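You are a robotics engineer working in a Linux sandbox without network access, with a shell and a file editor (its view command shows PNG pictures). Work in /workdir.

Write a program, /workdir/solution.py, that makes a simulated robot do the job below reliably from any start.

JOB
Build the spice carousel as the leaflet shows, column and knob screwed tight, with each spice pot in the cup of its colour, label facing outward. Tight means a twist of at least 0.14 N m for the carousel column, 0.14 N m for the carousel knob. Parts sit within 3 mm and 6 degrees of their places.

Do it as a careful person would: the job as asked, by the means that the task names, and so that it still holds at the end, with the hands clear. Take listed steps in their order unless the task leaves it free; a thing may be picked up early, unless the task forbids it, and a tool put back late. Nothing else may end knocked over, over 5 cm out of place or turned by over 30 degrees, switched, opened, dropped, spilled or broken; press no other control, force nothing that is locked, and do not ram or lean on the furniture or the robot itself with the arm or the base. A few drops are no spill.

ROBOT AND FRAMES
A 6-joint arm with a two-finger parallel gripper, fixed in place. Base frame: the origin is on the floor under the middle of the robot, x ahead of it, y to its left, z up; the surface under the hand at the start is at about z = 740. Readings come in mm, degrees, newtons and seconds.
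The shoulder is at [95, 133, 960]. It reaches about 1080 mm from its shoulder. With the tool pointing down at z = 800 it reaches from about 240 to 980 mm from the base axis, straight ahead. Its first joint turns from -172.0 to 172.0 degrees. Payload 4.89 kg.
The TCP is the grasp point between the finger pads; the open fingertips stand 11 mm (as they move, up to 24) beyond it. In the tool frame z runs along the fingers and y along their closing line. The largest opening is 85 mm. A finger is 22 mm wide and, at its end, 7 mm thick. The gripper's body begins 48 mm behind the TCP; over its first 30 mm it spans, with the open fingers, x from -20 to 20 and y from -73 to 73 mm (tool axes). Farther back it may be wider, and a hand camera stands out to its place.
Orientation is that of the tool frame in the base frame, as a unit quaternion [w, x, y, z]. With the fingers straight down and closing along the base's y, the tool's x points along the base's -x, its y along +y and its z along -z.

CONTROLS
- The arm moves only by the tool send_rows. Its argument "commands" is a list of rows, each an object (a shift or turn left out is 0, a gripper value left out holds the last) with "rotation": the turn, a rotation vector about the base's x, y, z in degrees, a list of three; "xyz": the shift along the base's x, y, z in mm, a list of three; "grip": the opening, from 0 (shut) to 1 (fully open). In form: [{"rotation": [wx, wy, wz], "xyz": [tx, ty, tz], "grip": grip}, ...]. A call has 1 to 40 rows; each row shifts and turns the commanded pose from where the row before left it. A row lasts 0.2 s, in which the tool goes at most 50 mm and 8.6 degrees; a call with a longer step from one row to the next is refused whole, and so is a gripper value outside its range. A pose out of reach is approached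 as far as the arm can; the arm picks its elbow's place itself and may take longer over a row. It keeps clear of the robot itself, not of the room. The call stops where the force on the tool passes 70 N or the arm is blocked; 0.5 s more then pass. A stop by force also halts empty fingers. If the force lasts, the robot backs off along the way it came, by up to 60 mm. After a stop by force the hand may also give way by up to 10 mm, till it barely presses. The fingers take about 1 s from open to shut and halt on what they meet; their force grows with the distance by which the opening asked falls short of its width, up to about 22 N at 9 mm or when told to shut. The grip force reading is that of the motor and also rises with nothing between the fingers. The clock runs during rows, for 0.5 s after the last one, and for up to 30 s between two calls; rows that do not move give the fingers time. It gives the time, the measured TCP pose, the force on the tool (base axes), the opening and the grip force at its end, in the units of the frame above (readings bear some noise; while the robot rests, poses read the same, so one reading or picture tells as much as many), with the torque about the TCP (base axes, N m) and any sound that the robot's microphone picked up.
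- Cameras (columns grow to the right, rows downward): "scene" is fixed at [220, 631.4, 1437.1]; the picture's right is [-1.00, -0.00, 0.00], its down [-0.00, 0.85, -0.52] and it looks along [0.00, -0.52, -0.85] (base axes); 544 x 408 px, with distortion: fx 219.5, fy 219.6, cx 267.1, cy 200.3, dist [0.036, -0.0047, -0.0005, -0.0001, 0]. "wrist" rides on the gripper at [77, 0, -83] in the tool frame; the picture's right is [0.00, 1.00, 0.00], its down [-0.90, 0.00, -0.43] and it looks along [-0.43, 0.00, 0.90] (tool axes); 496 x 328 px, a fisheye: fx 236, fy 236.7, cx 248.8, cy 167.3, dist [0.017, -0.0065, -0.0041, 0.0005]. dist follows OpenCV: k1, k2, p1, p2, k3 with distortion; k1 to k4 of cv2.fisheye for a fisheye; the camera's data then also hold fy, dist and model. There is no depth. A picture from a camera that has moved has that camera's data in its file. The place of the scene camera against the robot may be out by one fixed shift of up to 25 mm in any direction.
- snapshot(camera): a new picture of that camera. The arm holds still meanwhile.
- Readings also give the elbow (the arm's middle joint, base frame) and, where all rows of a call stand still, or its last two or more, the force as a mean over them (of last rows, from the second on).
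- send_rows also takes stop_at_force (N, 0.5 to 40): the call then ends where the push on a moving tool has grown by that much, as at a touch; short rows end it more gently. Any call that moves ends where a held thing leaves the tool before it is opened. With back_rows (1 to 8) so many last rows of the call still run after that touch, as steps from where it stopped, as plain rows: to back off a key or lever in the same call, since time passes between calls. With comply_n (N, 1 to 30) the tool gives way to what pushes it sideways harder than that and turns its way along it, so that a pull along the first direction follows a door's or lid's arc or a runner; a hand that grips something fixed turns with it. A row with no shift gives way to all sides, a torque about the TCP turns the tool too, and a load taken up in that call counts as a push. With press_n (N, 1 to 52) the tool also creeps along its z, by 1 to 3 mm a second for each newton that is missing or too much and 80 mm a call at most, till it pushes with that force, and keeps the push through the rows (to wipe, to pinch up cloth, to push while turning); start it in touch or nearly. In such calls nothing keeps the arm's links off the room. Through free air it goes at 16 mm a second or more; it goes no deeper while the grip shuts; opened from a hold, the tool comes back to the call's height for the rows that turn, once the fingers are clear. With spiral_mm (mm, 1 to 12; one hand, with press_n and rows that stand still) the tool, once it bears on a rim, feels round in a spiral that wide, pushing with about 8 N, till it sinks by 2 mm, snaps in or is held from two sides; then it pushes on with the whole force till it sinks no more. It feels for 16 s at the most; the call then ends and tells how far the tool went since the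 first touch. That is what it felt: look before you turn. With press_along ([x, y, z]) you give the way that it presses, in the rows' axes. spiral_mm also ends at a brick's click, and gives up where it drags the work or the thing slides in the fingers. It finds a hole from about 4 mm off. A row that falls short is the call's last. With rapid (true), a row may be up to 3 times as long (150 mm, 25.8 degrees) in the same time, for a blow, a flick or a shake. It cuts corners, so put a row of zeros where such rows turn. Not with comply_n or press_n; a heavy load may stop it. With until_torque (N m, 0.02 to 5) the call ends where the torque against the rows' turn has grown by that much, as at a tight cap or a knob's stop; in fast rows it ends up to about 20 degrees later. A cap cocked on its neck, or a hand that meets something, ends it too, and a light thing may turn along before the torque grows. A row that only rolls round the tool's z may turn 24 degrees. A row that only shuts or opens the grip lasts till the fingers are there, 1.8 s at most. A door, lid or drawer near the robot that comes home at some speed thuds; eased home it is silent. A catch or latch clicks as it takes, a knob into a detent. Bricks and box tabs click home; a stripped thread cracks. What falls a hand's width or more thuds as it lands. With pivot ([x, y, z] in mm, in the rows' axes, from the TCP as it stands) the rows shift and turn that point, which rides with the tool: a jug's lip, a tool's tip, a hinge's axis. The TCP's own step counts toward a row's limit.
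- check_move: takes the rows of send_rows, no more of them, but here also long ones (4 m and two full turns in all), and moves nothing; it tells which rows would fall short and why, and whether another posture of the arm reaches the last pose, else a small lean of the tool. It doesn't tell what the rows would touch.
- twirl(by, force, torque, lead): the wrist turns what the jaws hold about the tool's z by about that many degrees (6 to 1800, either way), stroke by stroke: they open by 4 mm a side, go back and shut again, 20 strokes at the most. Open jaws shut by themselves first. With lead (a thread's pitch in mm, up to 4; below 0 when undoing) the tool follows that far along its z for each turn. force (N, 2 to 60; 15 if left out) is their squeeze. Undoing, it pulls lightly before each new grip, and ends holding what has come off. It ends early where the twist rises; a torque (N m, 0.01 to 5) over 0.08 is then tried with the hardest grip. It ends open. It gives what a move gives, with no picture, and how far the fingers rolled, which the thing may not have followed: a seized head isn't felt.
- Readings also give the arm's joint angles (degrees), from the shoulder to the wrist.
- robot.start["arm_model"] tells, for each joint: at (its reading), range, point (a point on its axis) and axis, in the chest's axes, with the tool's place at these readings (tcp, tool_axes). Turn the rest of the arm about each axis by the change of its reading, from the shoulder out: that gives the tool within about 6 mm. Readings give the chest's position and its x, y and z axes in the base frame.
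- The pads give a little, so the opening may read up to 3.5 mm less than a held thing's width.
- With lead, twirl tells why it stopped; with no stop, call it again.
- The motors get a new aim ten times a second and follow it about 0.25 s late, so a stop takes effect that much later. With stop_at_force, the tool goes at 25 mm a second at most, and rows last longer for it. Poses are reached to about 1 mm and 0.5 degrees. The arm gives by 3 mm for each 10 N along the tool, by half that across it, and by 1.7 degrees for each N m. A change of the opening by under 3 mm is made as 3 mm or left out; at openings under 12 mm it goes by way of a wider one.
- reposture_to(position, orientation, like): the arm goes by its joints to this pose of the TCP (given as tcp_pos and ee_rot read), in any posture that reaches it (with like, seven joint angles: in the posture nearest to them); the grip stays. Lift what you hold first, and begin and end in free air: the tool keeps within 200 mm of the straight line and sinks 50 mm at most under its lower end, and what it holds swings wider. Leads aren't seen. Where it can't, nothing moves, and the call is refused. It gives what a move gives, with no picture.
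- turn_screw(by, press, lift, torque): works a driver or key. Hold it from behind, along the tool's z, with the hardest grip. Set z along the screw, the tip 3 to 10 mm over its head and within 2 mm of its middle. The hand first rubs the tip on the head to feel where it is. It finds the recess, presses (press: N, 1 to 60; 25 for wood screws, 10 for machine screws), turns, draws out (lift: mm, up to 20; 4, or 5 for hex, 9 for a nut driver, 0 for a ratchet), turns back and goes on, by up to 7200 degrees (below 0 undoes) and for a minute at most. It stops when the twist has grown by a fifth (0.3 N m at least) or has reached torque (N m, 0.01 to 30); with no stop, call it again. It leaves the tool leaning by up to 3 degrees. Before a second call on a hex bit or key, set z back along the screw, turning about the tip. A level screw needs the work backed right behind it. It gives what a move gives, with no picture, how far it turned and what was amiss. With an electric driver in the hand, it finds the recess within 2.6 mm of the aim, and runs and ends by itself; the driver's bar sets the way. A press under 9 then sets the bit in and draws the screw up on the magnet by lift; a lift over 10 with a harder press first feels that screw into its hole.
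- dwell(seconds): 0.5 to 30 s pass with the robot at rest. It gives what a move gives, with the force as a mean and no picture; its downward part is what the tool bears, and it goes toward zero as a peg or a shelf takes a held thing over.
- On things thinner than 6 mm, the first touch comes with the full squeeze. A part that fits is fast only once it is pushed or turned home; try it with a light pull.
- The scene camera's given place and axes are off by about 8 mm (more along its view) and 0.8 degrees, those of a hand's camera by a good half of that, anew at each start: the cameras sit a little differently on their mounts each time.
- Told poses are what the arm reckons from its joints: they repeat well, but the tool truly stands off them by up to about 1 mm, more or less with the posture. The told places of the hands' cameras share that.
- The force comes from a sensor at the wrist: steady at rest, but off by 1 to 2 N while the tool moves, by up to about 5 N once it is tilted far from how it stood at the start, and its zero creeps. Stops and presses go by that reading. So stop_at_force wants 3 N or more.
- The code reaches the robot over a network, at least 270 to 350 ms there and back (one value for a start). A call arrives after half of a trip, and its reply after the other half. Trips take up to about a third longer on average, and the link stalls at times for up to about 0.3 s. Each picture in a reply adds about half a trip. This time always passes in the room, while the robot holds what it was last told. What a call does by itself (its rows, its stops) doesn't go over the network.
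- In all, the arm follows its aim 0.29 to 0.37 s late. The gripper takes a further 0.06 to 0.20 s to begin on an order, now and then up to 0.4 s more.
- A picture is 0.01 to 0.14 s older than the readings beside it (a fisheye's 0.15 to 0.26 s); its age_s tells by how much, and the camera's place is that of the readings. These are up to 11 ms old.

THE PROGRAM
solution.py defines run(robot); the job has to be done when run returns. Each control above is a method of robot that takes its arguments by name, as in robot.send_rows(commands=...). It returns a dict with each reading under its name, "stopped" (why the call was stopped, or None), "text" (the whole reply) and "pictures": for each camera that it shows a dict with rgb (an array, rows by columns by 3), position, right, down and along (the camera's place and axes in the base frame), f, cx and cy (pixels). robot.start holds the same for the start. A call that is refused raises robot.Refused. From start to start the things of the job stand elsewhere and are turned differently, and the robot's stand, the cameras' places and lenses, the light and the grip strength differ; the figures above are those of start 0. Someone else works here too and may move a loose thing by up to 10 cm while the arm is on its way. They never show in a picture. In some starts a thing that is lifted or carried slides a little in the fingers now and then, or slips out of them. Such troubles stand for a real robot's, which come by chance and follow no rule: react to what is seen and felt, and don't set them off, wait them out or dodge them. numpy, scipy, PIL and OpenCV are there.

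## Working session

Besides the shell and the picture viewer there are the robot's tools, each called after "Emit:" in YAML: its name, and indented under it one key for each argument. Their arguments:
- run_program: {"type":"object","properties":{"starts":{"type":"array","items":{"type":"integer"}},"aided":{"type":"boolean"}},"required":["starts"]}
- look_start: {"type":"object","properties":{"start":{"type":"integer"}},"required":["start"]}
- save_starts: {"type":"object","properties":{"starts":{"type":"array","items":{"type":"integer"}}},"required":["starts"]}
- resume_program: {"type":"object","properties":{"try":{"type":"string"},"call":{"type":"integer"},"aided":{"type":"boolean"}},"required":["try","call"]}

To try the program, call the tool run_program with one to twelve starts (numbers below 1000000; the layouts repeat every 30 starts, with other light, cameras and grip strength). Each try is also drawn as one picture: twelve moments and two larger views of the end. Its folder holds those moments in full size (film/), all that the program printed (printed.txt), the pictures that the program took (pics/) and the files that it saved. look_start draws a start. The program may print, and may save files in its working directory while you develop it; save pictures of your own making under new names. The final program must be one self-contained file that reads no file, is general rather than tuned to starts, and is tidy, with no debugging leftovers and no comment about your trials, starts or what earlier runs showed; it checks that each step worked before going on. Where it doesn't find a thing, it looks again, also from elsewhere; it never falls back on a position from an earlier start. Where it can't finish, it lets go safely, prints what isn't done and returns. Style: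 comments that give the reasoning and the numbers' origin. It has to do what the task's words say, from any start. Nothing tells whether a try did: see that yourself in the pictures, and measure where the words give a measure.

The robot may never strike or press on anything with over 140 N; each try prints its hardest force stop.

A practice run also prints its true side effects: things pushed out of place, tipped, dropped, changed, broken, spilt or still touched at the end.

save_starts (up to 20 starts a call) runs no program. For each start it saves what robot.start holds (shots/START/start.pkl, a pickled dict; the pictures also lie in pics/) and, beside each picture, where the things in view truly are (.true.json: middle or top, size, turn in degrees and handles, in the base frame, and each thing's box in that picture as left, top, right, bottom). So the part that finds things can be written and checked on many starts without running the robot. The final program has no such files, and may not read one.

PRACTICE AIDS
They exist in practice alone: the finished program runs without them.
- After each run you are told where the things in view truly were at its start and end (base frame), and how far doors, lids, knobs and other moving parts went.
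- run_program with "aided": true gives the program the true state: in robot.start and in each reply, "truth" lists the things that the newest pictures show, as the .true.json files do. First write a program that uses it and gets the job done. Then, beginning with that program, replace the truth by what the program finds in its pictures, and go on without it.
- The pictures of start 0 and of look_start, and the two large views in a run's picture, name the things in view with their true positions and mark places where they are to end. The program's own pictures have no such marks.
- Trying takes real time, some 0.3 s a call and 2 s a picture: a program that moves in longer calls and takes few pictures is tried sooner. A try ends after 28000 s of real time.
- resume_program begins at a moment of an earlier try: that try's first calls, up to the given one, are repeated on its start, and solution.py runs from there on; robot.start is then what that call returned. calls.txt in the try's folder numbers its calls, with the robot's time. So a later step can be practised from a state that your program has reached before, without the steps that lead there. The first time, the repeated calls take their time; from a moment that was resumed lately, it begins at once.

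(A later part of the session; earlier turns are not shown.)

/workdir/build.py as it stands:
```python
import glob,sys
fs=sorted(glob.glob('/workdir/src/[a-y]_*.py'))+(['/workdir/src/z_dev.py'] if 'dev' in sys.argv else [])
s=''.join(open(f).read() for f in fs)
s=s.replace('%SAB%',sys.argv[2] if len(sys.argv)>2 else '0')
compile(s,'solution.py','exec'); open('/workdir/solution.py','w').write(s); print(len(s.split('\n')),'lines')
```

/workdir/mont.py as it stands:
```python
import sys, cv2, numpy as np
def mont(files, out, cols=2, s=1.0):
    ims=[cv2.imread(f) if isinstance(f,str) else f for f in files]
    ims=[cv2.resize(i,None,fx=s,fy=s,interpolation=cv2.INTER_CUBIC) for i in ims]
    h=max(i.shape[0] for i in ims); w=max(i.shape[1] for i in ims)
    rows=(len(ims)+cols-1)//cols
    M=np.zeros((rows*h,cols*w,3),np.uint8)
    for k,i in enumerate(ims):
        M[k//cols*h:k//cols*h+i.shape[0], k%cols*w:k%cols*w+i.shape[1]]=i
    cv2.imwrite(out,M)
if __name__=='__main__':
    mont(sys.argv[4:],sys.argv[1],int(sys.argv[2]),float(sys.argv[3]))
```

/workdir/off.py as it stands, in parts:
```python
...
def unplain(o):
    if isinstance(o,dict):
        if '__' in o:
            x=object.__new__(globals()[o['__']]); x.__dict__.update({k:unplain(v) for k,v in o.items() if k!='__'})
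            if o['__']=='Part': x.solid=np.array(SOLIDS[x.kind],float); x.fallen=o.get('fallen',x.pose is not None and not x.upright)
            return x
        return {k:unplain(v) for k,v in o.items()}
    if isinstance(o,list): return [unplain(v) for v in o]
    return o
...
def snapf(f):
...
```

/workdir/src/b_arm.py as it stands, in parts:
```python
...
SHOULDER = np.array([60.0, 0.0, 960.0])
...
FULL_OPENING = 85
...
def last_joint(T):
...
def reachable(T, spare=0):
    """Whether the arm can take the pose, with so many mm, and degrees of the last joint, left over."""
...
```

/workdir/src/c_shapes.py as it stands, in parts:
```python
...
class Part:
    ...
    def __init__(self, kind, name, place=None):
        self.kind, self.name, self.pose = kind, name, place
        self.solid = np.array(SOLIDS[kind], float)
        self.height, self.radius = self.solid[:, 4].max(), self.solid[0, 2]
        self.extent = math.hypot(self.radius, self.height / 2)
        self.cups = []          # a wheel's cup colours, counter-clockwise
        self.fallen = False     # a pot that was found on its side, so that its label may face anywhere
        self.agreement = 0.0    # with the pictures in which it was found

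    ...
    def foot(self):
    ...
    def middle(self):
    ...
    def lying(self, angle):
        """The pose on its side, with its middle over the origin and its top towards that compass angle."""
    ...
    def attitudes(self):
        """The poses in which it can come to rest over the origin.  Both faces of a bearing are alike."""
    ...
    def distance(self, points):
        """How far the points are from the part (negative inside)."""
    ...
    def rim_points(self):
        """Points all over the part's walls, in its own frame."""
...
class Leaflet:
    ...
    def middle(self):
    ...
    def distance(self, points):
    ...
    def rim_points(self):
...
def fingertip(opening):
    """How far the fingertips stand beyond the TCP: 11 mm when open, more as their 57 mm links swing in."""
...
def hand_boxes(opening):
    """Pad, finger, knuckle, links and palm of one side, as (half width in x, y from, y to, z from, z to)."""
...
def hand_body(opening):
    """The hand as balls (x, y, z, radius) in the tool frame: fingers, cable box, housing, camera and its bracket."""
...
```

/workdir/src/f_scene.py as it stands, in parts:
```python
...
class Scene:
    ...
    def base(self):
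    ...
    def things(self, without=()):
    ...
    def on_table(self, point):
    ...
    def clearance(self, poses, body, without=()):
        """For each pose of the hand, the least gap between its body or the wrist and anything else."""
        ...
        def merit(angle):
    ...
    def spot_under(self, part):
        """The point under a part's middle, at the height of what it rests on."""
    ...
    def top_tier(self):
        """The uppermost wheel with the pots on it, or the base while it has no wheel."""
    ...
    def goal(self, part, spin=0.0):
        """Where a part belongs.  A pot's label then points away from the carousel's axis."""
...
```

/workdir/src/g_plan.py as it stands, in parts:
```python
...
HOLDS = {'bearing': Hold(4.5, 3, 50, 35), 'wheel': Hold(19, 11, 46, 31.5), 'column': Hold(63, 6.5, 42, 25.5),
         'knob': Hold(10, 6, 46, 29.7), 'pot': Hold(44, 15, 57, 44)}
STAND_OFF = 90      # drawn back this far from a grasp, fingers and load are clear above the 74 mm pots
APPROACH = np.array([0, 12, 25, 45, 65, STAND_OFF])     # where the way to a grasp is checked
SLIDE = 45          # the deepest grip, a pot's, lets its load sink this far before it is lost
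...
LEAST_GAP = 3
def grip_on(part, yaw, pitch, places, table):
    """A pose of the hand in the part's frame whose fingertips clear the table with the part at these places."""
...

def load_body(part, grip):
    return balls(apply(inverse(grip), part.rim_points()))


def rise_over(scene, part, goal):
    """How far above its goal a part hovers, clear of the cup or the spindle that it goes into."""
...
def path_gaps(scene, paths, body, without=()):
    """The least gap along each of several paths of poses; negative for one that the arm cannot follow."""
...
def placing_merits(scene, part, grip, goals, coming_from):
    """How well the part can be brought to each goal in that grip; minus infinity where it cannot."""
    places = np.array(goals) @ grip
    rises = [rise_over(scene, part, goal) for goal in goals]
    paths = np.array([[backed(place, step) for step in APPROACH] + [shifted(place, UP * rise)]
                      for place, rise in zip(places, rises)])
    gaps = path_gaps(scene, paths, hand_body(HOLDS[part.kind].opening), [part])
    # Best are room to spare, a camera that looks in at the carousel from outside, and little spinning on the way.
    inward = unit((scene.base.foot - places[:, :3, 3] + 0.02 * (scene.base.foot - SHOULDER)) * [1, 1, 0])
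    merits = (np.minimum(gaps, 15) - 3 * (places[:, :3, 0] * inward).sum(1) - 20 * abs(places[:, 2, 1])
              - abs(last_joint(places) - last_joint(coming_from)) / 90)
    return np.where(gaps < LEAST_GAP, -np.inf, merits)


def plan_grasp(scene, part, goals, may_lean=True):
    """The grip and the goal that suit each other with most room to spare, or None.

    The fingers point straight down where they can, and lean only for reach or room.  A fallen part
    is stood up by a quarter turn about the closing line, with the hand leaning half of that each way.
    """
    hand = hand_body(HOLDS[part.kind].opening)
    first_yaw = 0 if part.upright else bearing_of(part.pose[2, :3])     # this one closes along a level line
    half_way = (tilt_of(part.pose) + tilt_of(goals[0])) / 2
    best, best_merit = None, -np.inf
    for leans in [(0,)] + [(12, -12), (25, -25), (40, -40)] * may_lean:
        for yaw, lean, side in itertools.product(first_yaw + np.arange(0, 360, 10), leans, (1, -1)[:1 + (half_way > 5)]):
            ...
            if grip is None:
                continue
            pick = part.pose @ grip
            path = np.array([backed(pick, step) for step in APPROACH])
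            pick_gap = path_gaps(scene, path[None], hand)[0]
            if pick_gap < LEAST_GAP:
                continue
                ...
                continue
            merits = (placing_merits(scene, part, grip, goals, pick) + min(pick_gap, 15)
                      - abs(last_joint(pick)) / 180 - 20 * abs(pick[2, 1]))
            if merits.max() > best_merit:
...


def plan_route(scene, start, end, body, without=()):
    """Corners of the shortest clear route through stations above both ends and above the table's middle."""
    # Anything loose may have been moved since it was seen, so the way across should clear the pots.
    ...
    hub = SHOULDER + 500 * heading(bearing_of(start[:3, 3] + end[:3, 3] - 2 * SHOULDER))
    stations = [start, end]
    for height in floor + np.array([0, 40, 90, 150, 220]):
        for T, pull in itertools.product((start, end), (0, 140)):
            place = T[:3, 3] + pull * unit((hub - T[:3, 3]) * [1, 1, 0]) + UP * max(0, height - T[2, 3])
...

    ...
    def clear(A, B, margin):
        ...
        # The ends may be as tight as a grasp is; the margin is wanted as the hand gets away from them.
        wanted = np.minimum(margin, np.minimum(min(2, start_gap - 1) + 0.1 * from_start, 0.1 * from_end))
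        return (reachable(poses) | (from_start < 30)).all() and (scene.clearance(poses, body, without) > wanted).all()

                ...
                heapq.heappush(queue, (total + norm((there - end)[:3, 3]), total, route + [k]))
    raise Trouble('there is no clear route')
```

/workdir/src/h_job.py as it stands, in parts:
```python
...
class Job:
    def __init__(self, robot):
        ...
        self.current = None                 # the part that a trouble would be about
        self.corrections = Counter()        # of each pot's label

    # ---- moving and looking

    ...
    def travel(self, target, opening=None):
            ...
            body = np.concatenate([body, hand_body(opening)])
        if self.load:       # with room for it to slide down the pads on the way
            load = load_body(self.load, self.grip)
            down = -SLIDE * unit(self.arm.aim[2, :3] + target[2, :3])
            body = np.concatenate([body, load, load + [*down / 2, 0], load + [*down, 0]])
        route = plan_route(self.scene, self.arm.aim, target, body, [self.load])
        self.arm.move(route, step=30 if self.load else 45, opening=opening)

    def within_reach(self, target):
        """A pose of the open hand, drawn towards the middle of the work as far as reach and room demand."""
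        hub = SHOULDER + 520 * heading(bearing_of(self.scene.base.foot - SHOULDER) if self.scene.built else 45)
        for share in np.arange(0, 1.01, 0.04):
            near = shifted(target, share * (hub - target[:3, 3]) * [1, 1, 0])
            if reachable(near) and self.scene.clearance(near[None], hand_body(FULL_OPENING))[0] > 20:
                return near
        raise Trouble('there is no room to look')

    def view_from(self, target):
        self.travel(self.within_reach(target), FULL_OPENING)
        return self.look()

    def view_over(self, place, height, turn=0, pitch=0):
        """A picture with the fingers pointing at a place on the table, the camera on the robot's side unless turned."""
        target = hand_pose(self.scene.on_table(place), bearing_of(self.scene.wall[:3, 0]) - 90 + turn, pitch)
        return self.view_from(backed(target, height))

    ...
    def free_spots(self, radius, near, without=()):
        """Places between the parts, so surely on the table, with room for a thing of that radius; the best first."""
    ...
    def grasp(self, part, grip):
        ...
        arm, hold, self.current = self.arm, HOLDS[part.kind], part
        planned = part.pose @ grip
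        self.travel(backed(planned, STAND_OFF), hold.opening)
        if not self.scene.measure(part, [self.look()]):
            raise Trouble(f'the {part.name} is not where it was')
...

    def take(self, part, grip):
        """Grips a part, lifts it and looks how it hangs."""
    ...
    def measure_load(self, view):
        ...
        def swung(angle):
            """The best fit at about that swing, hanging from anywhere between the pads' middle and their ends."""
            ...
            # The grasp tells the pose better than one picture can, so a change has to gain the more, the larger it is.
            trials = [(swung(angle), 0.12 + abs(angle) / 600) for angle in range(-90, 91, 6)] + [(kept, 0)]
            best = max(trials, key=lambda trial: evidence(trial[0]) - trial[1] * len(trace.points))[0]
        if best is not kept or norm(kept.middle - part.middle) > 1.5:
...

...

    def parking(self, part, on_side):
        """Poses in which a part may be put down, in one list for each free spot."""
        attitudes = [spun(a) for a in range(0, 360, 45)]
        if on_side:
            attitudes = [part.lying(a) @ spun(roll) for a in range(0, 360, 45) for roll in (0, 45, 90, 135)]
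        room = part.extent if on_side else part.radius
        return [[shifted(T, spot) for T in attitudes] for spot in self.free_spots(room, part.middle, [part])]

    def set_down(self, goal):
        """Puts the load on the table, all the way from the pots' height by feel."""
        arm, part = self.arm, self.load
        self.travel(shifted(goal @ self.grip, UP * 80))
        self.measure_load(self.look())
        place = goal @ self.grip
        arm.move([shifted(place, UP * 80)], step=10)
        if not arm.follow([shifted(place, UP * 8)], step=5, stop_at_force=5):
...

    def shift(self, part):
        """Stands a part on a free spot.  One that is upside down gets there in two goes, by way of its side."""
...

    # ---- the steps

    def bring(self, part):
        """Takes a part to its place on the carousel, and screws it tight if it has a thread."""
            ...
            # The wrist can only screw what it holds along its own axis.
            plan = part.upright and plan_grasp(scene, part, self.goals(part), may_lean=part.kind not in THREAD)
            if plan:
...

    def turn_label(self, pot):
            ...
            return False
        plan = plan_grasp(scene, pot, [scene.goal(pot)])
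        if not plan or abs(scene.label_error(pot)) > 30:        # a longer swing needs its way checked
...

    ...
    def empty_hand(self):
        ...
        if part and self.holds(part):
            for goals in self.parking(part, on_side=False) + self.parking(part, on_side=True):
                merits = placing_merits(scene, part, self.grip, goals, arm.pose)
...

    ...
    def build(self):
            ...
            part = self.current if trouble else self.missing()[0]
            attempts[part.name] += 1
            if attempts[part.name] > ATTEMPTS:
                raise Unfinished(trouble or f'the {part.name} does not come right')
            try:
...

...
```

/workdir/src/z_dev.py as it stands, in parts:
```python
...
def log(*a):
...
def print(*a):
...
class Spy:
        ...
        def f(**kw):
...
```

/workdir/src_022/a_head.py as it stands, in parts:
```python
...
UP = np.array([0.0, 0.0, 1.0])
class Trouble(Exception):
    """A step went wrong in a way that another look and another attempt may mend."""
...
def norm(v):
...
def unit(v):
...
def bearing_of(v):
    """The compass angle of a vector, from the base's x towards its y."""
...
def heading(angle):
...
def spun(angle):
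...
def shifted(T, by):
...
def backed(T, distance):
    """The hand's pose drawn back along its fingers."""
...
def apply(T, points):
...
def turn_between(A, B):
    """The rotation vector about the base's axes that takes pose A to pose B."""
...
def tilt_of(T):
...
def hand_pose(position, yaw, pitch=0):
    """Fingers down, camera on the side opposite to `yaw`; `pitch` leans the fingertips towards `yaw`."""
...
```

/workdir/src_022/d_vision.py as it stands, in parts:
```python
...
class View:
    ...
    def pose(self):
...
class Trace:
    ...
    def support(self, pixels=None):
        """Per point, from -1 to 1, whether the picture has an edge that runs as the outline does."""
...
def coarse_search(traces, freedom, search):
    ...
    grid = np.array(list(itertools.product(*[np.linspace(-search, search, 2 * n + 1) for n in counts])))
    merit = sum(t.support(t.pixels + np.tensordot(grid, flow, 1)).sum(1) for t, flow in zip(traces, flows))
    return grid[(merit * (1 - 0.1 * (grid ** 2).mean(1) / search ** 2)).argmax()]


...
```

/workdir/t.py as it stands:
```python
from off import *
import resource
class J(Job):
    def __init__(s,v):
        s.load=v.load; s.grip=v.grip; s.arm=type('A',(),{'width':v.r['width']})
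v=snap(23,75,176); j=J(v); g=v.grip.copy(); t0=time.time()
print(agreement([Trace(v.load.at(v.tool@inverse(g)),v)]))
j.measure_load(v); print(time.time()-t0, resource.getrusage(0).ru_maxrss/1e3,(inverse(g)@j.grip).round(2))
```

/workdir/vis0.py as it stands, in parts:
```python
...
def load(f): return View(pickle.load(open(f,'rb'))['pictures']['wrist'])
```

```bash
cd /workdir && (dmesg 2>/dev/null | grep -i "oom\|killed" | tail -3); python3 - <<'EOF'
def sub(f,a,b):
    s=open(f).read(); assert s.count(a)==1,(f,a,s.count(a)); open(f,'w').write(s.replace(a,b))
def between(f,a,b,new):
    s=open(f).read(); assert s.count(a)==1,(a,s.count(a)); i=s.index(a); j=s.index(b,i); open(f,'w').write(s[:i]+new+s[j:])
# memory
sub('src/d_vision.py','''    merit = sum(t.support(t.pixels + np.tensordot(grid, flow, 1)).sum(1) for t, flow in zip(traces, flows))
''','''    merit = np.concatenate([sum(t.support(t.pixels + np.tensordot(batch, flow, 1)).sum(1) for t, flow in zip(traces, flows))
                            for batch in np.array_split(grid, len(grid) // 300 + 1)])      # to spare the memory
''')
sub('src/h_job.py','''            trials = [(swung(angle), 0.12 + abs(angle) / 600) for angle in range(-90, 91, 6)] + [(kept, 0)]
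''','''            most = 18 if part.kind == 'wheel' else 90       # by then a wheel's plate meets the fingers
            trials = [(swung(angle), 0.12 + abs(angle) / 600) for angle in range(-most, most + 1, 6)] + [(kept, 0)]
''')
# room to look
between('src/h_job.py','    def within_reach','    def view_from','''    def within_reach(self, target):
        """A pose of the open hand, raised or drawn towards the middle of the work as reach and room demand."""
        hub = SHOULDER + 520 * heading(bearing_of(self.scene.base.foot - SHOULDER) if self.scene.built else 45)
        shifts = [share * (hub - target[:3, 3]) * [1, 1, 0] + lift * UP
                  for share in np.arange(0, 1.01, 0.04) for lift in range(0, 201, 20)]
        for shift in sorted(shifts, key=lambda shift: norm(shift) + shift[2]):
            near = shifted(target, shift)
            if reachable(near) and self.scene.clearance(near[None], hand_body(FULL_OPENING))[0] > 20:
                return near
        raise Trouble('there is no room to look')

''')
sub('src/h_job.py','''        target = hand_pose(self.scene.on_table(place), bearing_of(self.scene.wall[:3, 0]) - 90 + turn, pitch)
        return self.view_from(backed(target, height))''','''        yaw = bearing_of(self.scene.wall[:3, 0]) - 90 + turn + self.askew
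        return self.view_from(backed(hand_pose(self.scene.on_table(place), yaw, pitch), height))''')
sub('src/h_job.py','''        self.corrections = Counter()        # of each pot's label
''','''        self.corrections = Counter()        # of each pot's label
        self.askew = 0                      # turns the views when a step is repeated, so that they show something new
''')
sub('src/h_job.py','''            attempts[part.name] += 1
            if attempts''','''            attempts[part.name] += 1
            self.askew = (0, 0, 0, 15, -15, 30, -30)[attempts[part.name] % 7]
            if attempts''')
# vary the grasp
sub('src/c_shapes.py','''        self.agreement = 0.0    # with''','''        self.tried = []         # poses of the hand in which it has been gone for
        self.agreement = 0.0    # with''')
sub('src/h_job.py','''        planned = part.pose @ grip
''','''        planned = part.pose @ grip
        part.tried.append(planned)
''')
sub('src/g_plan.py','''            merits = (placing_merits(scene, part, grip, goals, pick) + min(pick_gap, 15)
                      - abs(last_joint(pick)) / 180 - 20 * abs(pick[2, 1]))''','''            # What has failed once from one side is rather tried from another.
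            repeats = sum(norm((pick - old)[:3, 3]) < 10 and norm(turn_between(pick, old)) < 25 for old in part.tried)
            merits = (placing_merits(scene, part, grip, goals, pick) + min(pick_gap, 15)
                      - abs(last_joint(pick)) / 180 - 20 * abs(pick[2, 1]) - 4 * repeats)''')
sub('src/g_plan.py','''def load_body(part, grip):''','''def way_to(grasp):
    return np.array([backed(grasp, step) for step in APPROACH])


def load_body(part, grip):''')
sub('src/g_plan.py','''    paths = np.array([[backed(place, step) for step in APPROACH] + [shifted(place, UP * rise)]
                      for place, rise in zip(places, rises)])''','''    paths = np.array([[*way_to(place), shifted(place, UP * rise)] for place, rise in zip(places, rises)])''')
sub('src/g_plan.py','''            path = np.array([backed(pick, step) for step in APPROACH])
''','''            path = way_to(pick)
''')
between('src/h_job.py','    def parking','    def set_down','''    def parking(self, part, on_side):
        """Yields poses in which a part may be put down, in one list for each free spot."""
        hand, angles = hand_body(HOLDS[part.kind].opening), np.arange(0, 360, 30)
        roll = spun(180 - bearing_of(part.pose[2, :3]))      # the side that is uppermost stays so
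        for spot in self.free_spots(part.extent if on_side else part.radius, part.middle, [part]):
            if not on_side:
                yield [pose(spot, UP * angle) for angle in range(0, 360, 45)]
                continue
            # To stand it up from there, the hand needs room to lean over its top.
            leaning = np.array([way_to(hand_pose(spot + UP * 35, angle + 180, 45)) for angle in angles])
            roomy = angles[path_gaps(self.scene, leaning, hand, [part]) > 8]
            if len(roomy):
                yield [shifted(part.lying(angle) @ roll, spot) for angle in roomy]

''')
between('src/h_job.py','    def shift(self','    # ---- the steps','''    def plan_shift(self, part):
        """A grip and a pose on a free spot, standing if may be.  It takes two goes to turn a part right over."""
        for on_side in [False] * (tilt_of(part.pose) < 135) + [True] * (tilt_of(part.pose) > 45):
            for goals in self.parking(part, on_side):
                plan = plan_grasp(self.scene, part, goals)
                if plan:
                    return plan
        return None

    def shift(self, part):
        """Moves a part to a free spot, or first a neighbour that hems it in."""
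        for nearest in sorted(self.scene.loose, key=lambda other: norm(other.middle - part.middle)):
            plan = norm(nearest.middle - part.middle) < nearest.extent + 150 and self.plan_shift(nearest)
            if plan:
                self.take(nearest, plan[0])
                return self.set_down(plan[1])
        raise Trouble(f'the {part.name} cannot be reached')

''')
sub('src/h_job.py','''            for goals in self.parking(part, on_side=False) + self.parking(part, on_side=True):''','''            for goals in itertools.chain(self.parking(part, on_side=False), self.parking(part, on_side=True)):''')
sub('off.py',"x.fallen=o.get(","x.tried=o.get('tried',[]); x.fallen=o.get(")
EOF
timeout 200 python3 t.py; cat > t2.py <<'EOF'
from off import *
class J(Job):
    def __init__(s,sc): s.scene=sc
fs=sorted(glob.glob('/workdir/runs/023_start69/snap_*.pkl')); f=[f for f in fs if f.endswith('_234.pkl')][0]
v=snapf(f); j=J(v.scene); p=v.scene.parts['orange pot']
for k in range(2):
    t0=time.time(); pl=j.plan_shift(p); print(time.time()-t0, p.middle, pl and (180-tilt_of(p.pose@pl[0]),180-tilt_of(pl[1]@pl[0]),tilt_of(pl[1]),pl[1][:3,3]))
    p.pose=pl[1]
EOF
python3 t2.py
```

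```text
0.719186459232206
2.360697031021118 128.944 [[ 1. -0.  0.  0.]
 [ 0.  1.  0. -0.]
 [-0. -0.  1.  0.]
 [ 0.  0.  0.  1.]]
2.8492183685302734 [907.2483884  -15.13995389 761.92733427] (8.537736562175269e-07, 0.0, 89.99999999999999, array([879.0113863 , -84.43853527, 761.92733427]))
0.11133193969726562 [860.6363863  -52.61210168 761.92733427] (45.0, 45.0, 0.0, array([860.6363863 , -52.61210168, 739.92733427]))
```

```bash
cd /workdir && cat > mc.py <<'EOF'
from off import *
import random
rng=np.random.default_rng(int(sys.argv[1])); random.seed(int(sys.argv[1]))
class FakeArm:
    width=85
    def move(s,route,**k): s.aim=s.pose=route[-1]; s.width=k.get('opening') or s.width
class J(Job):
    def __init__(s,sc):
        s.scene=sc; s.arm=FakeArm(); s.load=None; s.askew=0; s.log=[]
        s.arm.aim=s.arm.pose=s.within_reach(hand_pose(sc.on_table(sc.base.foot)+UP*330,45))
    def look(s): return None
    def find_carousel(s): s.view_over(s.scene.base.foot,s.scene.top_tier()[0].foot[2]-s.scene.table+190); return True
    def take(s,part,grip):
        s.travel(backed(part.pose@grip,STAND_OFF),HOLDS[part.kind].opening); s.load,s.grip=part,grip; s.arm.width=HOLDS[part.kind].width; s.log.append((part.name,round(tilt_of(part.pose)),round(180-tilt_of(part.pose@grip))))
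    def set_down(s,goal):
        s.travel(shifted(goal@s.grip,UP*80)); s.load.pose=goal; s.arm.aim=backed(goal@s.grip,STAND_OFF); s.arm.width=HOLDS[s.load.kind].opening; s.load=None
    def fit_load(s,spin,grip):
        g=s.scene.goal(s.load,spin); s.travel(shifted(g@s.grip,UP*rise_over(s.scene,s.load,g)))
    def screw_tight(s,p): return True
fs=glob.glob('/workdir/runs/02[23]_*/snap_*.pkl'); random.shuffle(fs); n=bad=0; T0=time.time()
for f in fs:
    if time.time()-T0>float(sys.argv[2]): break
    r=pickle.load(open(f,'rb'))
    if not r['state']['load']: continue
    v=snapf(f); sc=v.scene; p=v.load
    if p in sc.built: continue
    here=p.middle.copy()
    for _ in range(200):
        A=p.attitudes() if p.kind not in('wheel','bearing') else [pose()]
        a=A[0] if rng.random()<.15 else A[rng.integers(len(A))]
        s=rng.random(); xy=here*s+(1-s)*sc.base.foot+rng.normal(size=3)*80
        p.pose=pose(sc.on_table(xy),UP*rng.uniform(0,360))@a@spun(rng.uniform(0,360)); pts=apply(p.pose,p.rim_points())
        if cv2.pointPolygonTest(sc.field,tuple(xy[:2]),True)>-50 and min(t.distance(pts).min() for t in sc.things([p]))>0 and ((pts-sc.wall[:3,3])@sc.wall[:3,0]).min()>0 and norm((p.middle-sc.base.foot)[:2])>80: break
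    p.tried=[]; start=p.pose.copy(); j=J(sc); n+=1; t0=time.time()
    near=min(((t.distance(pts).min(),t.name) for t in sc.things([p])))
    try:
        spot=sc.spot_under(p)
        for turn in (-90,0,90): j.view_over(spot,130+p.extent,turn,15)
        j.bring(p); res='ok'
    except Trouble as e: res=str(e); bad+=1
    if res!='ok' or len(j.log)>3: print(f.split('runs/')[1],p.name,'tilt %.0f'%tilt_of(start),'r %.0f'%norm((apply(start,UP*p.height/2)-sc.base.foot)[:2]),'near %.0f %s'%near,len(sc.built),res,j.log,'%.0fs'%(time.time()-t0),flush=True)
print(n,bad)
EOF
(python3 mc.py 1 400 > mc1.txt 2>&1 &) ; python3 mc.py 2 400 > mc2.txt 2>&1; sleep 20; cat mc1.txt mc2.txt | cut -c1-260
```

```text
023_start76/snap_079_263.pkl pink pot tilt 90 r 135 near 10 black wheel 14 the pink pot cannot be reached [] 9s
022_start59/snap_043_134.pkl yellow pot tilt 180 r 168 near 28 white wheel 6 the yellow pot cannot be reached [('white wheel', 0, 0)] 46s
023_start70/snap_038_119.pkl yellow pot tilt 90 r 137 near 5 black wheel 6 there is no room to bring the yellow pot to its place [('second bearing', 0, 0), ('second bearing', 0, 0), ('second bearing', 0, 0), ('second bearing', 0, 0)] 40s
023_start73/snap_056_175.pkl second bearing tilt 0 r 104 near 7 base 8 there is no room to bring the second bearing to its place [('white wheel', 0, 0), ('white wheel', 0, 0), ('white wheel', 0, 0), ('white wheel', 0, 0)] 22s
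022_start63/snap_030_89.pkl red pot tilt 90 r 135 near 16 black wheel 4 there is no room to bring the red pot to its place [('knob', 0, 0), ('knob', 0, 0), ('knob', 0, 0), ('knob', 0, 0)] 31s
023_start71/snap_034_96.pkl column tilt 90 r 218 near 13 white wheel 3 there is no room to bring the column to its place [('column', 90, 45), ('column', 0, 12), ('column', 0, 12), ('column', 0, 12)] 2s
023_start69/snap_043_135.pkl blue pot tilt 90 r 132 near 3 black wheel 7 there is no room to bring the blue pot to its place [('white wheel', 0, 0), ('white wheel', 0, 0), ('white wheel', 0, 0), ('white wheel', 0, 0)] 38s
023_start71/snap_080_267.pkl purple pot tilt 90 r 190 near 60 black wheel 13 there is no clear route [('purple pot', 90, 45)] 3s
022_start66/snap_038_118.pkl yellow pot tilt 90 r 124 near 1 black wheel 6 there is no room to bring the yellow pot to its place [('pink pot', 0, 0), ('pink pot', 0, 0), ('white wheel', 0, 0), ('orange pot', 0, 0)] 41s
022_start66/snap_082_259.pkl orange pot tilt 90 r 111 near 1 black wheel 11 there is no room to bring the orange pot to its place [('pink pot', 0, 0), ('pink pot', 0, 0), ('pink pot', 0, 0), ('pink pot', 0, 0)] 42s
022_start62/snap_077_263.pkl pink pot tilt 180 r 105 near 3 black wheel 14 the pink pot cannot be reached [] 18s
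022_start63/snap_052_164.pkl second bearing tilt 0 r 98 near 1 base 8 there is no room to bring the second bearing to its place [('knob', 0, 0), ('knob', 0, 0), ('knob', 0, 0), ('knob', 0, 0)] 24s
137 5
```

```bash
cd /workdir && sleep 30; tail -2 mc1.txt | cut -c1-250; cat > t.py <<'EOF'
from off import *
import matplotlib
EOF
python3 -c "import matplotlib" 2>&1 | tail -1; python3 - <<'EOF'
import sys; sys.path.insert(0,'/workdir')
from off import *
for w in (0,30,44,57,85): print(w,fingertip(w),[np.round(b,1).tolist() for b in hand_boxes(w)])
EOF
```

```text
023_start69/snap_031_92.pkl red pot tilt 180 r 264 near 106 teal pot 4 there is no room to bring the red pot to its place [('teal pot', 0, 0), ('teal pot', 0, 0), ('teal pot', 0, 0), ('teal pot', 0, 0)] 67s
98 8
ModuleNotFoundError: No module named 'matplotlib'
0 24.88936631744108 [[11.0, 0.0, 7.5, 6.9, 24.9], [11.0, 0.0, 13.0, -17.1, 6.9], [14.0, 0.0, 31.0, -37.1, -17.1], [19.0, 12.0, 66.0, -90.0, -35.1], [20, 0, 40, -90, -48]]
30 24.199644126987145 [[11.0, 15.0, 22.5, 6.2, 24.2], [11.0, 15.0, 28.0, -17.8, 6.2], [14.0, 15.0, 46.0, -37.8, -17.8], [19.0, 12.0, 66.0, -90.0, -35.8], [20, 0, 40, -90, -48]]
44 22.47935388750495 [[11.0, 22.0, 29.5, 4.5, 22.5], [11.0, 22.0, 35.0, -19.5, 4.5], [14.0, 22.0, 53.0, -39.5, -19.5], [19.0, 16.0, 66.0, -90.0, -37.5], [20, 0, 40, -90, -48]]
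57 19.99471126951279 [[11.0, 28.5, 36.0, 2.0, 20.0], [11.0, 28.5, 41.5, -22.0, 2.0], [14.0, 28.5, 59.5, -42.0, -22.0], [19.0, 22.5, 66.0, -90.0, -40.0], [20, 0, 40, -90, -48]]
85 10.972665730671167 [[11.0, 42.5, 50.0, -7.0, 11.0], [11.0, 42.5, 55.5, -31.0, -7.0], [14.0, 42.5, 73.5, -51.0, -31.0], [19.0, 36.5, 73.5, -90.0, -49.0], [20, 0, 40, -90, -48]]
```

```bash
cd /workdir && python3 - <<'EOF'
def sub(f,a,b):
    s=open(f).read(); assert s.count(a)==1,(f,a,s.count(a)); open(f,'w').write(s.replace(a,b))
def between(f,a,b,new):
    s=open(f).read(); assert s.count(a)==1,(a,s.count(a)); i=s.index(a); j=s.index(b,i); open(f,'w').write(s[:i]+new+s[j:])
between('src/g_plan.py','def plan_grasp','def plan_route','''def clear_grips(scene, part, goal, leans):
    """The grips in which the part can be taken and later be turned like the goal, each with a merit.

    A fallen part is stood up by a quarter turn about the closing line, with the hand leaning half of that each way.
    """
    hand = hand_body(HOLDS[part.kind].opening)
    first_yaw = 0 if part.upright else bearing_of(part.pose[2, :3])     # this one closes along a level line
    half_way = (tilt_of(part.pose) + tilt_of(goal)) / 2
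    pitches = [pitch + lean for pitch in ((half_way, -half_way) if half_way > 5 else (0,)) for lean in leans]
    found = []
    for yaw, pitch in itertools.product(first_yaw + np.arange(0, 360, 10), pitches):
        grip = grip_on(part, yaw, pitch, [part.pose, goal], scene.table)
        if grip is None:
            continue
        pick = part.pose @ grip
        gap = path_gaps(scene, way_to(pick)[None], hand)[0]
        if gap < LEAST_GAP:
            continue
        # The part may start out in a cup or against something; it just must not dig in further.
        load_gaps = scene.clearance(way_to(pick), load_body(part, grip), [part])
        if load_gaps[1:].min() > min(1, load_gaps[0] - 6):
            # What has failed once from one side is rather tried from another.
            repeats = sum(norm((pick - old)[:3, 3]) < 10 and norm(turn_between(pick, old)) < 25 for old in part.tried)
            found.append((grip, min(gap, 15) - abs(last_joint(pick)) / 180 - 20 * abs(pick[2, 1]) - 4 * repeats))
    return found


def plan_grasp(scene, part, places, may_lean=True):
    """The grip and the goal that suit each other with most room to spare, or None.

    Each of the places is a list of goals, and the first place that will do is
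    taken.  The fingers point straight down where they can, and lean only for reach or room.
    """
    for leans in [(0,)] + [(12, -12), (25, -25), (40, -40)] * may_lean if places else []:
        grips = clear_grips(scene, part, places[0][0], leans)
        for goals in places if grips else []:
            merits = np.array([merit + placing_merits(scene, part, grip, goals, part.pose @ grip) for grip, merit in grips])
            if merits.max() > -np.inf:
                row, column = np.unravel_index(merits.argmax(), merits.shape)
                return grips[row][0], goals[column]
    return None


''')
between('src/h_job.py','    def parking','    def set_down','''    def parking(self, part, on_side):
        """Poses in which a part may be put down and taken again, in one list for each free spot."""
        hold, angles = HOLDS[part.kind], np.arange(0, 360, 30)
        roll = spun(180 - bearing_of(part.pose[2, :3]))      # the side that is uppermost stays so
        places = []
        for spot in self.free_spots(part.extent if on_side else part.radius, part.middle, [part]):
            # The hand will come straight from above, or lean over the top of a part that is to be stood up.
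            height = (part.radius if on_side else hold.height) + 12
            again = np.array([way_to(hand_pose(spot + UP * height, angle + 180, 45 * on_side)) for angle in angles])
            roomy = angles[path_gaps(self.scene, again, hand_body(hold.opening), [part]) > 8]
            if on_side and len(roomy):
                places.append([shifted(part.lying(angle) @ roll, spot) for angle in roomy])
            elif len(roomy) > 3:
                places.append([pose(spot, UP * angle) for angle in range(0, 360, 45)])
        return places

''')
between('src/h_job.py','    def plan_shift(self','    # ---- the steps','''    def plan_shift(self, part):
        """A grip and a pose on a free spot, standing if may be.  It takes two goes to turn a part right over."""
        tilt = tilt_of(part.pose)
        return (tilt < 135 and plan_grasp(self.scene, part, self.parking(part, on_side=False))
                or tilt > 45 and plan_grasp(self.scene, part, self.parking(part, on_side=True)))

    def hemming(self, part):
        """The loose neighbours without which the part could be taken, the nearest first."""
        scene, everything = self.scene, self.scene.parts
        near = sorted((other for other in scene.loose if other is not part), key=lambda other: other.distance(part.middle))
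        for count in range(1, min(4, len(near)) + 1):
            scene.parts = {name: other for name, other in everything.items() if other not in near[:count]}
            plan = self.plan_shift(part)
            scene.parts = everything
            if plan:
                return near[count - 1::-1]
        return []

    def shift(self, part):
        """Moves a part to a free spot, or first a neighbour that hems it in."""
        plan, moved = self.plan_shift(part), part
        for other in [] if plan else self.hemming(part):
            plan, moved = self.plan_shift(other), other
            if plan:
                break
        if not plan:
            raise Trouble(f'the {part.name} cannot be reached')
        self.take(moved, plan[0])
        self.set_down(plan[1])

''')
sub('src/h_job.py','''itertools.chain(self.parking(part, on_side=False), self.parking(part, on_side=True)):''','''self.parking(part, on_side=False) + self.parking(part, on_side=True):''')
sub('src/h_job.py','plan_grasp(scene, part, self.goals(part), may_lean','plan_grasp(scene, part, [self.goals(part)], may_lean')
sub('src/h_job.py','plan_grasp(scene, pot, [scene.goal(pot)])','plan_grasp(scene, pot, [[scene.goal(pot)]])')
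sub('mc.py',"if res!='ok' or len(j.log)>3: print(","if res!='ok': pickle.dump((f,start),open('v/mc_%s_%d.pkl'%(sys.argv[1],n),'wb'))\n    if res!='ok' or len(j.log)>3: print(n,")
EOF
(timeout 560 python3 mc.py 1 400 > mc1.txt 2>&1 &) ; timeout 560 python3 mc.py 2 400 > mc2.txt 2>&1; sleep 25; cat mc1.txt mc2.txt | cut -c1-260
```

```text
13 023_start76/snap_079_263.pkl pink pot tilt 90 r 135 near 10 black wheel 14 the pink pot cannot be reached [] 1s
18 022_start60/snap_075_241.pkl knob tilt 90 r 188 near 72 black wheel 10 the knob cannot be reached [] 2s
32 022_start59/snap_043_134.pkl yellow pot tilt 180 r 168 near 28 white wheel 6 the yellow pot cannot be reached [] 28s
53 023_start70/snap_038_119.pkl yellow pot tilt 90 r 137 near 5 black wheel 6 the yellow pot cannot be reached [] 6s
54 023_start69/snap_059_191.pkl knob tilt 90 r 260 near 74 purple pot 10 the knob cannot be reached [] 3s
58 023_start73/snap_056_175.pkl second bearing tilt 0 r 104 near 7 base 8 the second bearing cannot be reached [] 2s
60 022_start63/snap_030_89.pkl red pot tilt 90 r 135 near 16 black wheel 4 the red pot cannot be reached [] 5s
61 023_start71/snap_034_96.pkl column tilt 90 r 218 near 13 white wheel 3 there is no room to bring the column to its place [('column', 90, 45), ('column', 0, 12), ('column', 0, 12), ('column', 0, 12)] 3s
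67 022_start60/snap_074_239.pkl knob tilt 0 r 136 near 25 black wheel 10 the knob cannot be reached [] 1s
72 022_start61/snap_065_206.pkl knob tilt 90 r 187 near 68 black wheel 10 the knob cannot be reached [] 2s
79 023_start69/snap_043_135.pkl blue pot tilt 90 r 132 near 3 black wheel 7 the blue pot cannot be reached [] 6s
85 023_start73/snap_064_204.pkl knob tilt 90 r 186 near 24 teal pot 10 the knob cannot be reached [] 2s
86 023_start72/snap_026_73.pkl column tilt 90 r 145 near 2 leaflet 3 the column cannot be reached [] 3s
98 023_start69/snap_031_92.pkl red pot tilt 180 r 264 near 106 teal pot 4 the red pot cannot be reached [] 22s
102 023_start76/snap_080_265.pkl pink pot tilt 90 r 106 near 1 black wheel 14 the pink pot cannot be reached [] 2s
110 023_start76/snap_067_217.pkl orange pot tilt 180 r 211 near 41 leaflet 11 the orange pot cannot be reached [] 18s
113 022_start60/snap_103_334.pkl teal pot tilt 180 r 273 near 120 leaflet 12 the teal pot cannot be reached [] 16s
119 023_start71/snap_041_124.pkl green pot tilt 180 r 281 near 3 leaflet 5 the green pot cannot be reached [] 12s
120 023_start68/snap_061_203.pkl knob tilt 180 r 289 near 126 teal pot 10 the knob cannot be reached [] 1s
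126 023_start69/snap_050_160.pkl second bearing tilt 0 r 100 near 3 base 8 the second bearing cannot be reached [] 2s
127 023_start72/snap_058_189.pkl knob tilt 180 r 172 near 61 black wheel 10 the knob cannot be reached [] 1s
131 023_start67/snap_043_136.pkl blue pot tilt 180 r 433 near 18 pink pot 7 ok [('pink pot', 0, 0), ('blue pot', 180, 45), ('blue pot', 90, 45), ('blue pot', 0, 0)] 6s
150 022_start62/snap_049_156.pkl second bearing tilt 0 r 101 near 4 base 8 the second bearing cannot be reached [] 2s
152 023_start74/snap_031_92.pkl red pot tilt 90 r 126 near 8 black wheel 4 the red pot cannot be reached [] 6s
158 023_start68/snap_056_186.pkl knob tilt 90 r 199 near 81 black wheel 10 the knob cannot be reached [] 2s
169 022_start61/snap_081_268.pkl pink pot tilt 90 r 160 near 12 leaflet 14 the pink pot cannot be reached [] 2s
172 023_start71/snap_063_202.pkl knob tilt 90 r 142 near 23 black wheel 10 the knob cannot be reached [] 3s
179 023_start74/snap_061_202.pkl orange pot tilt 180 r 210 near 91 black wheel 11 the orange pot cannot be reached [] 23s
179 27
4 022_start59/snap_065_212.pkl knob tilt 0 r 147 near 36 black wheel 10 the knob cannot be reached [] 1s
5 022_start62/snap_062_202.pkl knob tilt 90 r 145 near 27 black wheel 10 the knob cannot be reached [] 2s
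6 022_start59/snap_066_214.pkl knob tilt 90 r 232 near 112 leaflet 10 the knob cannot be reached [] 2s
11 023_start71/snap_080_267.pkl purple pot tilt 90 r 190 near 60 black wheel 13 there is no clear route [('purple pot', 90, 45)] 5s
15 023_start76/snap_026_73.pkl column tilt 90 r 266 near 25 leaflet 3 the column cannot be reached [] 3s
23 022_start66/snap_038_118.pkl yellow pot tilt 90 r 124 near 1 black wheel 6 the yellow pot cannot be reached [] 6s
29 022_start66/snap_082_259.pkl orange pot tilt 90 r 111 near 1 black wheel 11 the orange pot cannot be reached [] 5s
33 023_start68/snap_057_188.pkl knob tilt 90 r 209 near 39 leaflet 10 the knob cannot be reached [] 2s
34 023_start73/snap_063_202.pkl knob tilt 90 r 175 near 60 black wheel 10 the knob cannot be reached [] 2s
36 022_start61/snap_065_206.pkl knob tilt 90 r 161 near 45 black wheel 10 the knob cannot be reached [] 3s
40 023_start70/snap_056_183.pkl knob tilt 90 r 171 near 55 black wheel 10 the knob cannot be reached [] 3s
48 023_start73/snap_064_204.pkl knob tilt 90 r 303 near 83 teal pot 10 the knob cannot be reached [] 2s
52 022_start63/snap_066_213.pkl knob tilt 90 r 163 near 32 leaflet 10 the knob cannot be reached [] 3s
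82 022_start62/snap_077_263.pkl pink pot tilt 180 r 105 near 3 black wheel 14 the pink pot cannot be reached [] 2s
88 023_start68/snap_026_75.pkl column tilt 90 r 215 near 37 blue pot 3 the column cannot be reached [] 4s
125 022_start63/snap_052_164.pkl second bearing tilt 0 r 98 near 1 base 8 the second bearing cannot be reached [] 2s
126 022_start63/snap_061_196.pkl knob tilt 90 r 206 near 62 leaflet 10 the knob cannot be reached [] 2s
129 023_start73/snap_034_96.pkl column tilt 90 r 257 near 12 second bearing 3 the column cannot be reached [] 4s
130 022_start59/snap_030_87.pkl column tilt 90 r 149 near 16 black wheel 3 the column cannot be reached [] 4s
141 022_start62/snap_057_185.pkl knob tilt 90 r 170 near 54 black wheel 10 the knob cannot be reached [] 2s
142 023_start69/snap_058_189.pkl knob tilt 90 r 142 near 27 black wheel 10 the knob cannot be reached [] 2s
144 022_start60/snap_075_241.pkl knob tilt 90 r 200 near 83 black wheel 10 the knob cannot be reached [] 3s
152 022_start65/snap_035_107.pkl green pot tilt 180 r 106 near 3 black wheel 5 the green pot cannot be reached [] 7s
157 022_start66/snap_087_277.pkl orange pot tilt 0 r 142 near 15 pink pot 11 there is no clear route [('orange pot', 0, 12)] 1s
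166 023_start70/snap_057_185.pkl knob tilt 90 r 164 near 48 black wheel 10 the knob cannot be reached [] 3s
172 022_start66/snap_027_76.pkl column tilt 90 r 164 near 3 pink pot 3 the column cannot be reached [] 4s
176 023_start72/snap_058_189.pkl knob tilt 90 r 226 near 114 black wheel 10 the knob cannot be reached [] 3s
187 023_start74/snap_056_181.pkl knob tilt 90 r 344 near 81 teal pot 10 the knob cannot be reached [] 3s
227 023_start67/snap_042_133.pkl blue pot tilt 90 r 163 near 4 white wheel 7 ok [('white wheel', 0, 0), ('blue pot', 90, 0), ('blue pot', 90, 45), ('blue pot', 0, 0)] 6s
228 023_start71/snap_064_204.pkl knob tilt 90 r 182 near 67 black wheel 10 the knob cannot be reached [] 2s
229 29
```

```bash
cd /workdir && sed -i 's/height = (part.radius if on_side else hold.height) + 12/height = (part.radius if on_side else hold.height) + fingertip(hold.opening)/' src/h_job.py && sed -n '1,/^fs=glob/p' mc.py | sed '$d' | sed 's/^rng=.*//' > mclib.py && cat > t.py <<'EOF'
from mclib import *
def get(a,n):
    f,start=pickle.load(open('v/mc_%d_%d.pkl'%(a,n),'rb')); v=snapf(f); v.load.pose=start; v.load.tried=[]; return J(v.scene),v.scene,v.load
j,sc,p=get(1,98)
P=j.parking(p,True); print(len(P),[len(x) for x in P],p.pose.round(2))
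G=clear_grips(sc,p,P[0][0],(0,)); print(len(G))
g=G[0][0]; print([np.round((T@g)[2,1:3],2).tolist() for T in P[0]][:2],[np.round((P[0][0]@g)[2,1:3],2).tolist() for g,_ in G])
j,sc,p=get(1,61)
try: j.bring(p)
except Trouble as e: print(e,j.log,p.foot,sc.base.foot,[ (t.name,round(t.distance(p.middle[None])[0])) for t in sc.things() if t.distance(p.middle[None])[0]<120])
print(len(clear_grips(sc,p,j.goals(p)[0],(0,))), ((p.foot-sc.wall[:3,3])@sc.wall[:3,0]), reachable(way_to(hand_pose(p.foot+UP*80,45)),8))
for a,n in ((2,11),(2,157)):
    j,sc,p=get(a,n)
    import traceback
    try: j.bring(p)
    except Trouble as e:
        tb=e.__traceback__
        while tb.tb_next: print(tb.tb_frame.f_code.co_name,end=' '); tb=tb.tb_next
        L=tb.tb_frame.f_locals; print(e, L['start'][:3,3].round(),L['end'][:3,3].round(),L['start_gap'],sc.clearance(L['end'][None],L['body'],L['without']),reachable(L['start']),reachable(L['end']),L['reached'],sc.base.foot.round(),L['floor'])
EOF
python3 t.py
```

```text
12 [4, 5, 3, 3, 6, 7, 3, 3, 4, 4, 3, 4] [[ 4.0000e-01 -9.2000e-01 -0.0000e+00  2.2043e+02]
 [-9.2000e-01 -4.0000e-01 -0.0000e+00  3.4915e+02]
 [ 0.0000e+00  0.0000e+00 -1.0000e+00  8.1343e+02]
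 [ 0.0000e+00  0.0000e+00  0.0000e+00  1.0000e+00]]
40
[[0.0, 0.71], [0.0, 0.71]] [[0.0, 0.71], [-0.17, 0.7], [-0.34, 0.66], [-0.5, 0.61], [-0.64, 0.54], [-0.77, 0.45], [-0.87, 0.35], [-0.87, -0.35], [-0.94, 0.24], [-0.94, -0.24], [-0.98, 0.12], [-0.98, -0.12], [-1.0, 0.0], [-1.0, -0.0], [-0.98, -0.12], [-0.94, -0.24], [-0.87, -0.35], [-0.77, -0.45], [-0.64, 0.54], [-0.5, 0.61], [-0.34, 0.66], [0.87, -0.35], [0.94, -0.24], [0.94, 0.24], [0.98, -0.12], [0.98, 0.12], [1.0, 0.0], [1.0, 0.0], [0.98, 0.12], [0.98, -0.12], [0.94, 0.24], [0.94, -0.24], [0.87, 0.35], [0.87, -0.35], [0.77, 0.45], [0.77, -0.45], [0.64, 0.54], [0.5, 0.61], [0.34, 0.66], [0.17, 0.7]]
33 603.683910948093 [ True  True  True  True  True  True]
<module> bring take travel there is no clear route [ 386.  336. 1064.] [206. 316. 882.] 25.0 [25.] True True {0, 2, 5, 8, 10, 12, 14, 15, 16, 18, 19} [386. 336. 740.] 845.3220455388416
<module> bring fit_load travel there is no clear route [617. 463. 879.] [388. 478. 994.] -2.286393317696824 [5.69928333] True True {0} [456. 477. 740.] 920.4432463294085
```

```bash
cd /workdir && python3 - <<'EOF'
def sub(f,a,b):
    s=open(f).read(); assert s.count(a)==1,(f,a,s.count(a)); open(f,'w').write(s.replace(a,b))
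sub('src/h_job.py','''        roll = spun(180 - bearing_of(part.pose[2, :3]))      # the side that is uppermost stays so
''','''        # The side that is uppermost stays so.  From upside down, any side may come up.
        rolls = 180 - bearing_of(part.pose[2, :3]) + (angles if tilt_of(part.pose) > 135 else angles[:1])
''')
sub('src/h_job.py','''[shifted(part.lying(angle) @ roll, spot) for angle in roomy]''','''[shifted(part.lying(angle) @ spun(roll), spot) for angle in roomy for roll in rolls]''')
sub('src/g_plan.py','''    stations = [start, end]
''','''    stations = [start, end] + [backed(T, 60) for T in (start, end) if T[2, 2] > -0.99]
''')
sub('src/g_plan.py','itertools.product((start, end), (0, 140))','itertools.product((start, end), (0, 60, 140))')
sub('src/g_plan.py','''        wanted = np.minimum(margin, np.minimum(min(2, start_gap - 1) + 0.1 * from_start, 0.1 * from_end))''','''        wanted = np.minimum(margin, np.minimum(min(2, start_gap - 1) + margin * from_start / 120, margin * from_end / 120))''')
sub('src/h_job.py','''        if self.load:       # with room for it to slide down the pads on the way
            load = load_body(self.load, self.grip)
            down = -SLIDE * unit(self.arm.aim[2, :3] + target[2, :3])
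            body = np.concatenate([body, load, load + [*down / 2, 0], load + [*down, 0]])
        route = plan_route(self.scene, self.arm.aim, target, body, [self.load])
        self.arm.move(route, step=30 if self.load else 45, opening=opening)
''','''        bodies = [body]
        if self.load:       # with room for it to slide down the pads on the way, wherever that can be had
            load = load_body(self.load, self.grip)
            down = -SLIDE * unit(self.arm.aim[2, :3] + target[2, :3])
            bodies = [np.concatenate([body, load, load + [*down / 2, 0], load + [*down, 0]]), np.concatenate([body, load])]
        for body in bodies:
            route = plan_route(self.scene, self.arm.aim, target, body, [self.load])
            if route:
                return self.arm.move(route, step=30 if self.load else 45, opening=opening)
        raise Trouble('there is no clear route')
''')
sub('src/g_plan.py','''    raise Trouble('there is no clear route')
''','''    return None
''')
sub('src/g_plan.py','''    """Corners of the shortest clear route through stations above both ends and above the table's middle."""''','''    """Corners of the shortest clear route through stations above both ends and above the table's middle, or None."""''')
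EOF
(timeout 560 python3 mc.py 1 400 > mc1.txt 2>&1 &) ; timeout 560 python3 mc.py 2 400 > mc2.txt 2>&1; sleep 25; cat mc1.txt mc2.txt | cut -c1-260
```

```text
13 023_start76/snap_079_263.pkl pink pot tilt 90 r 135 near 10 black wheel 14 the pink pot cannot be reached [] 2s
53 023_start70/snap_038_119.pkl yellow pot tilt 90 r 137 near 5 black wheel 6 the yellow pot cannot be reached [] 6s
58 023_start73/snap_056_175.pkl second bearing tilt 0 r 104 near 7 base 8 the second bearing cannot be reached [] 2s
60 022_start63/snap_030_89.pkl red pot tilt 90 r 135 near 16 black wheel 4 the red pot cannot be reached [] 5s
79 023_start69/snap_043_135.pkl blue pot tilt 90 r 132 near 3 black wheel 7 the blue pot cannot be reached [] 6s
102 023_start76/snap_080_265.pkl pink pot tilt 90 r 106 near 1 black wheel 14 the pink pot cannot be reached [] 2s
126 023_start69/snap_050_160.pkl second bearing tilt 0 r 100 near 3 base 8 the second bearing cannot be reached [] 2s
150 022_start62/snap_049_156.pkl second bearing tilt 0 r 101 near 4 base 8 the second bearing cannot be reached [] 2s
152 023_start74/snap_031_92.pkl red pot tilt 90 r 126 near 8 black wheel 4 the red pot cannot be reached [] 6s
169 022_start61/snap_081_268.pkl pink pot tilt 90 r 160 near 12 leaflet 14 the pink pot cannot be reached [] 1s
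176 10
23 022_start66/snap_038_118.pkl yellow pot tilt 90 r 124 near 1 black wheel 6 the yellow pot cannot be reached [] 6s
29 022_start66/snap_082_259.pkl orange pot tilt 90 r 111 near 1 black wheel 11 the orange pot cannot be reached [] 5s
82 022_start62/snap_077_263.pkl pink pot tilt 180 r 105 near 3 black wheel 14 the pink pot cannot be reached [] 2s
125 022_start63/snap_052_164.pkl second bearing tilt 0 r 98 near 1 base 8 the second bearing cannot be reached [] 2s
152 022_start65/snap_035_107.pkl green pot tilt 180 r 106 near 3 black wheel 5 the green pot cannot be reached [] 7s
172 022_start66/snap_027_76.pkl column tilt 90 r 164 near 3 pink pot 3 ok [('pink pot', 0, 0), ('column', 90, 0), ('column', 90, 45), ('column', 0, 0)] 5s
178 5
```

```bash
cd /workdir && python3 build.py dev 0.25 && cp -r src src_024
```

```text
1976 lines
```

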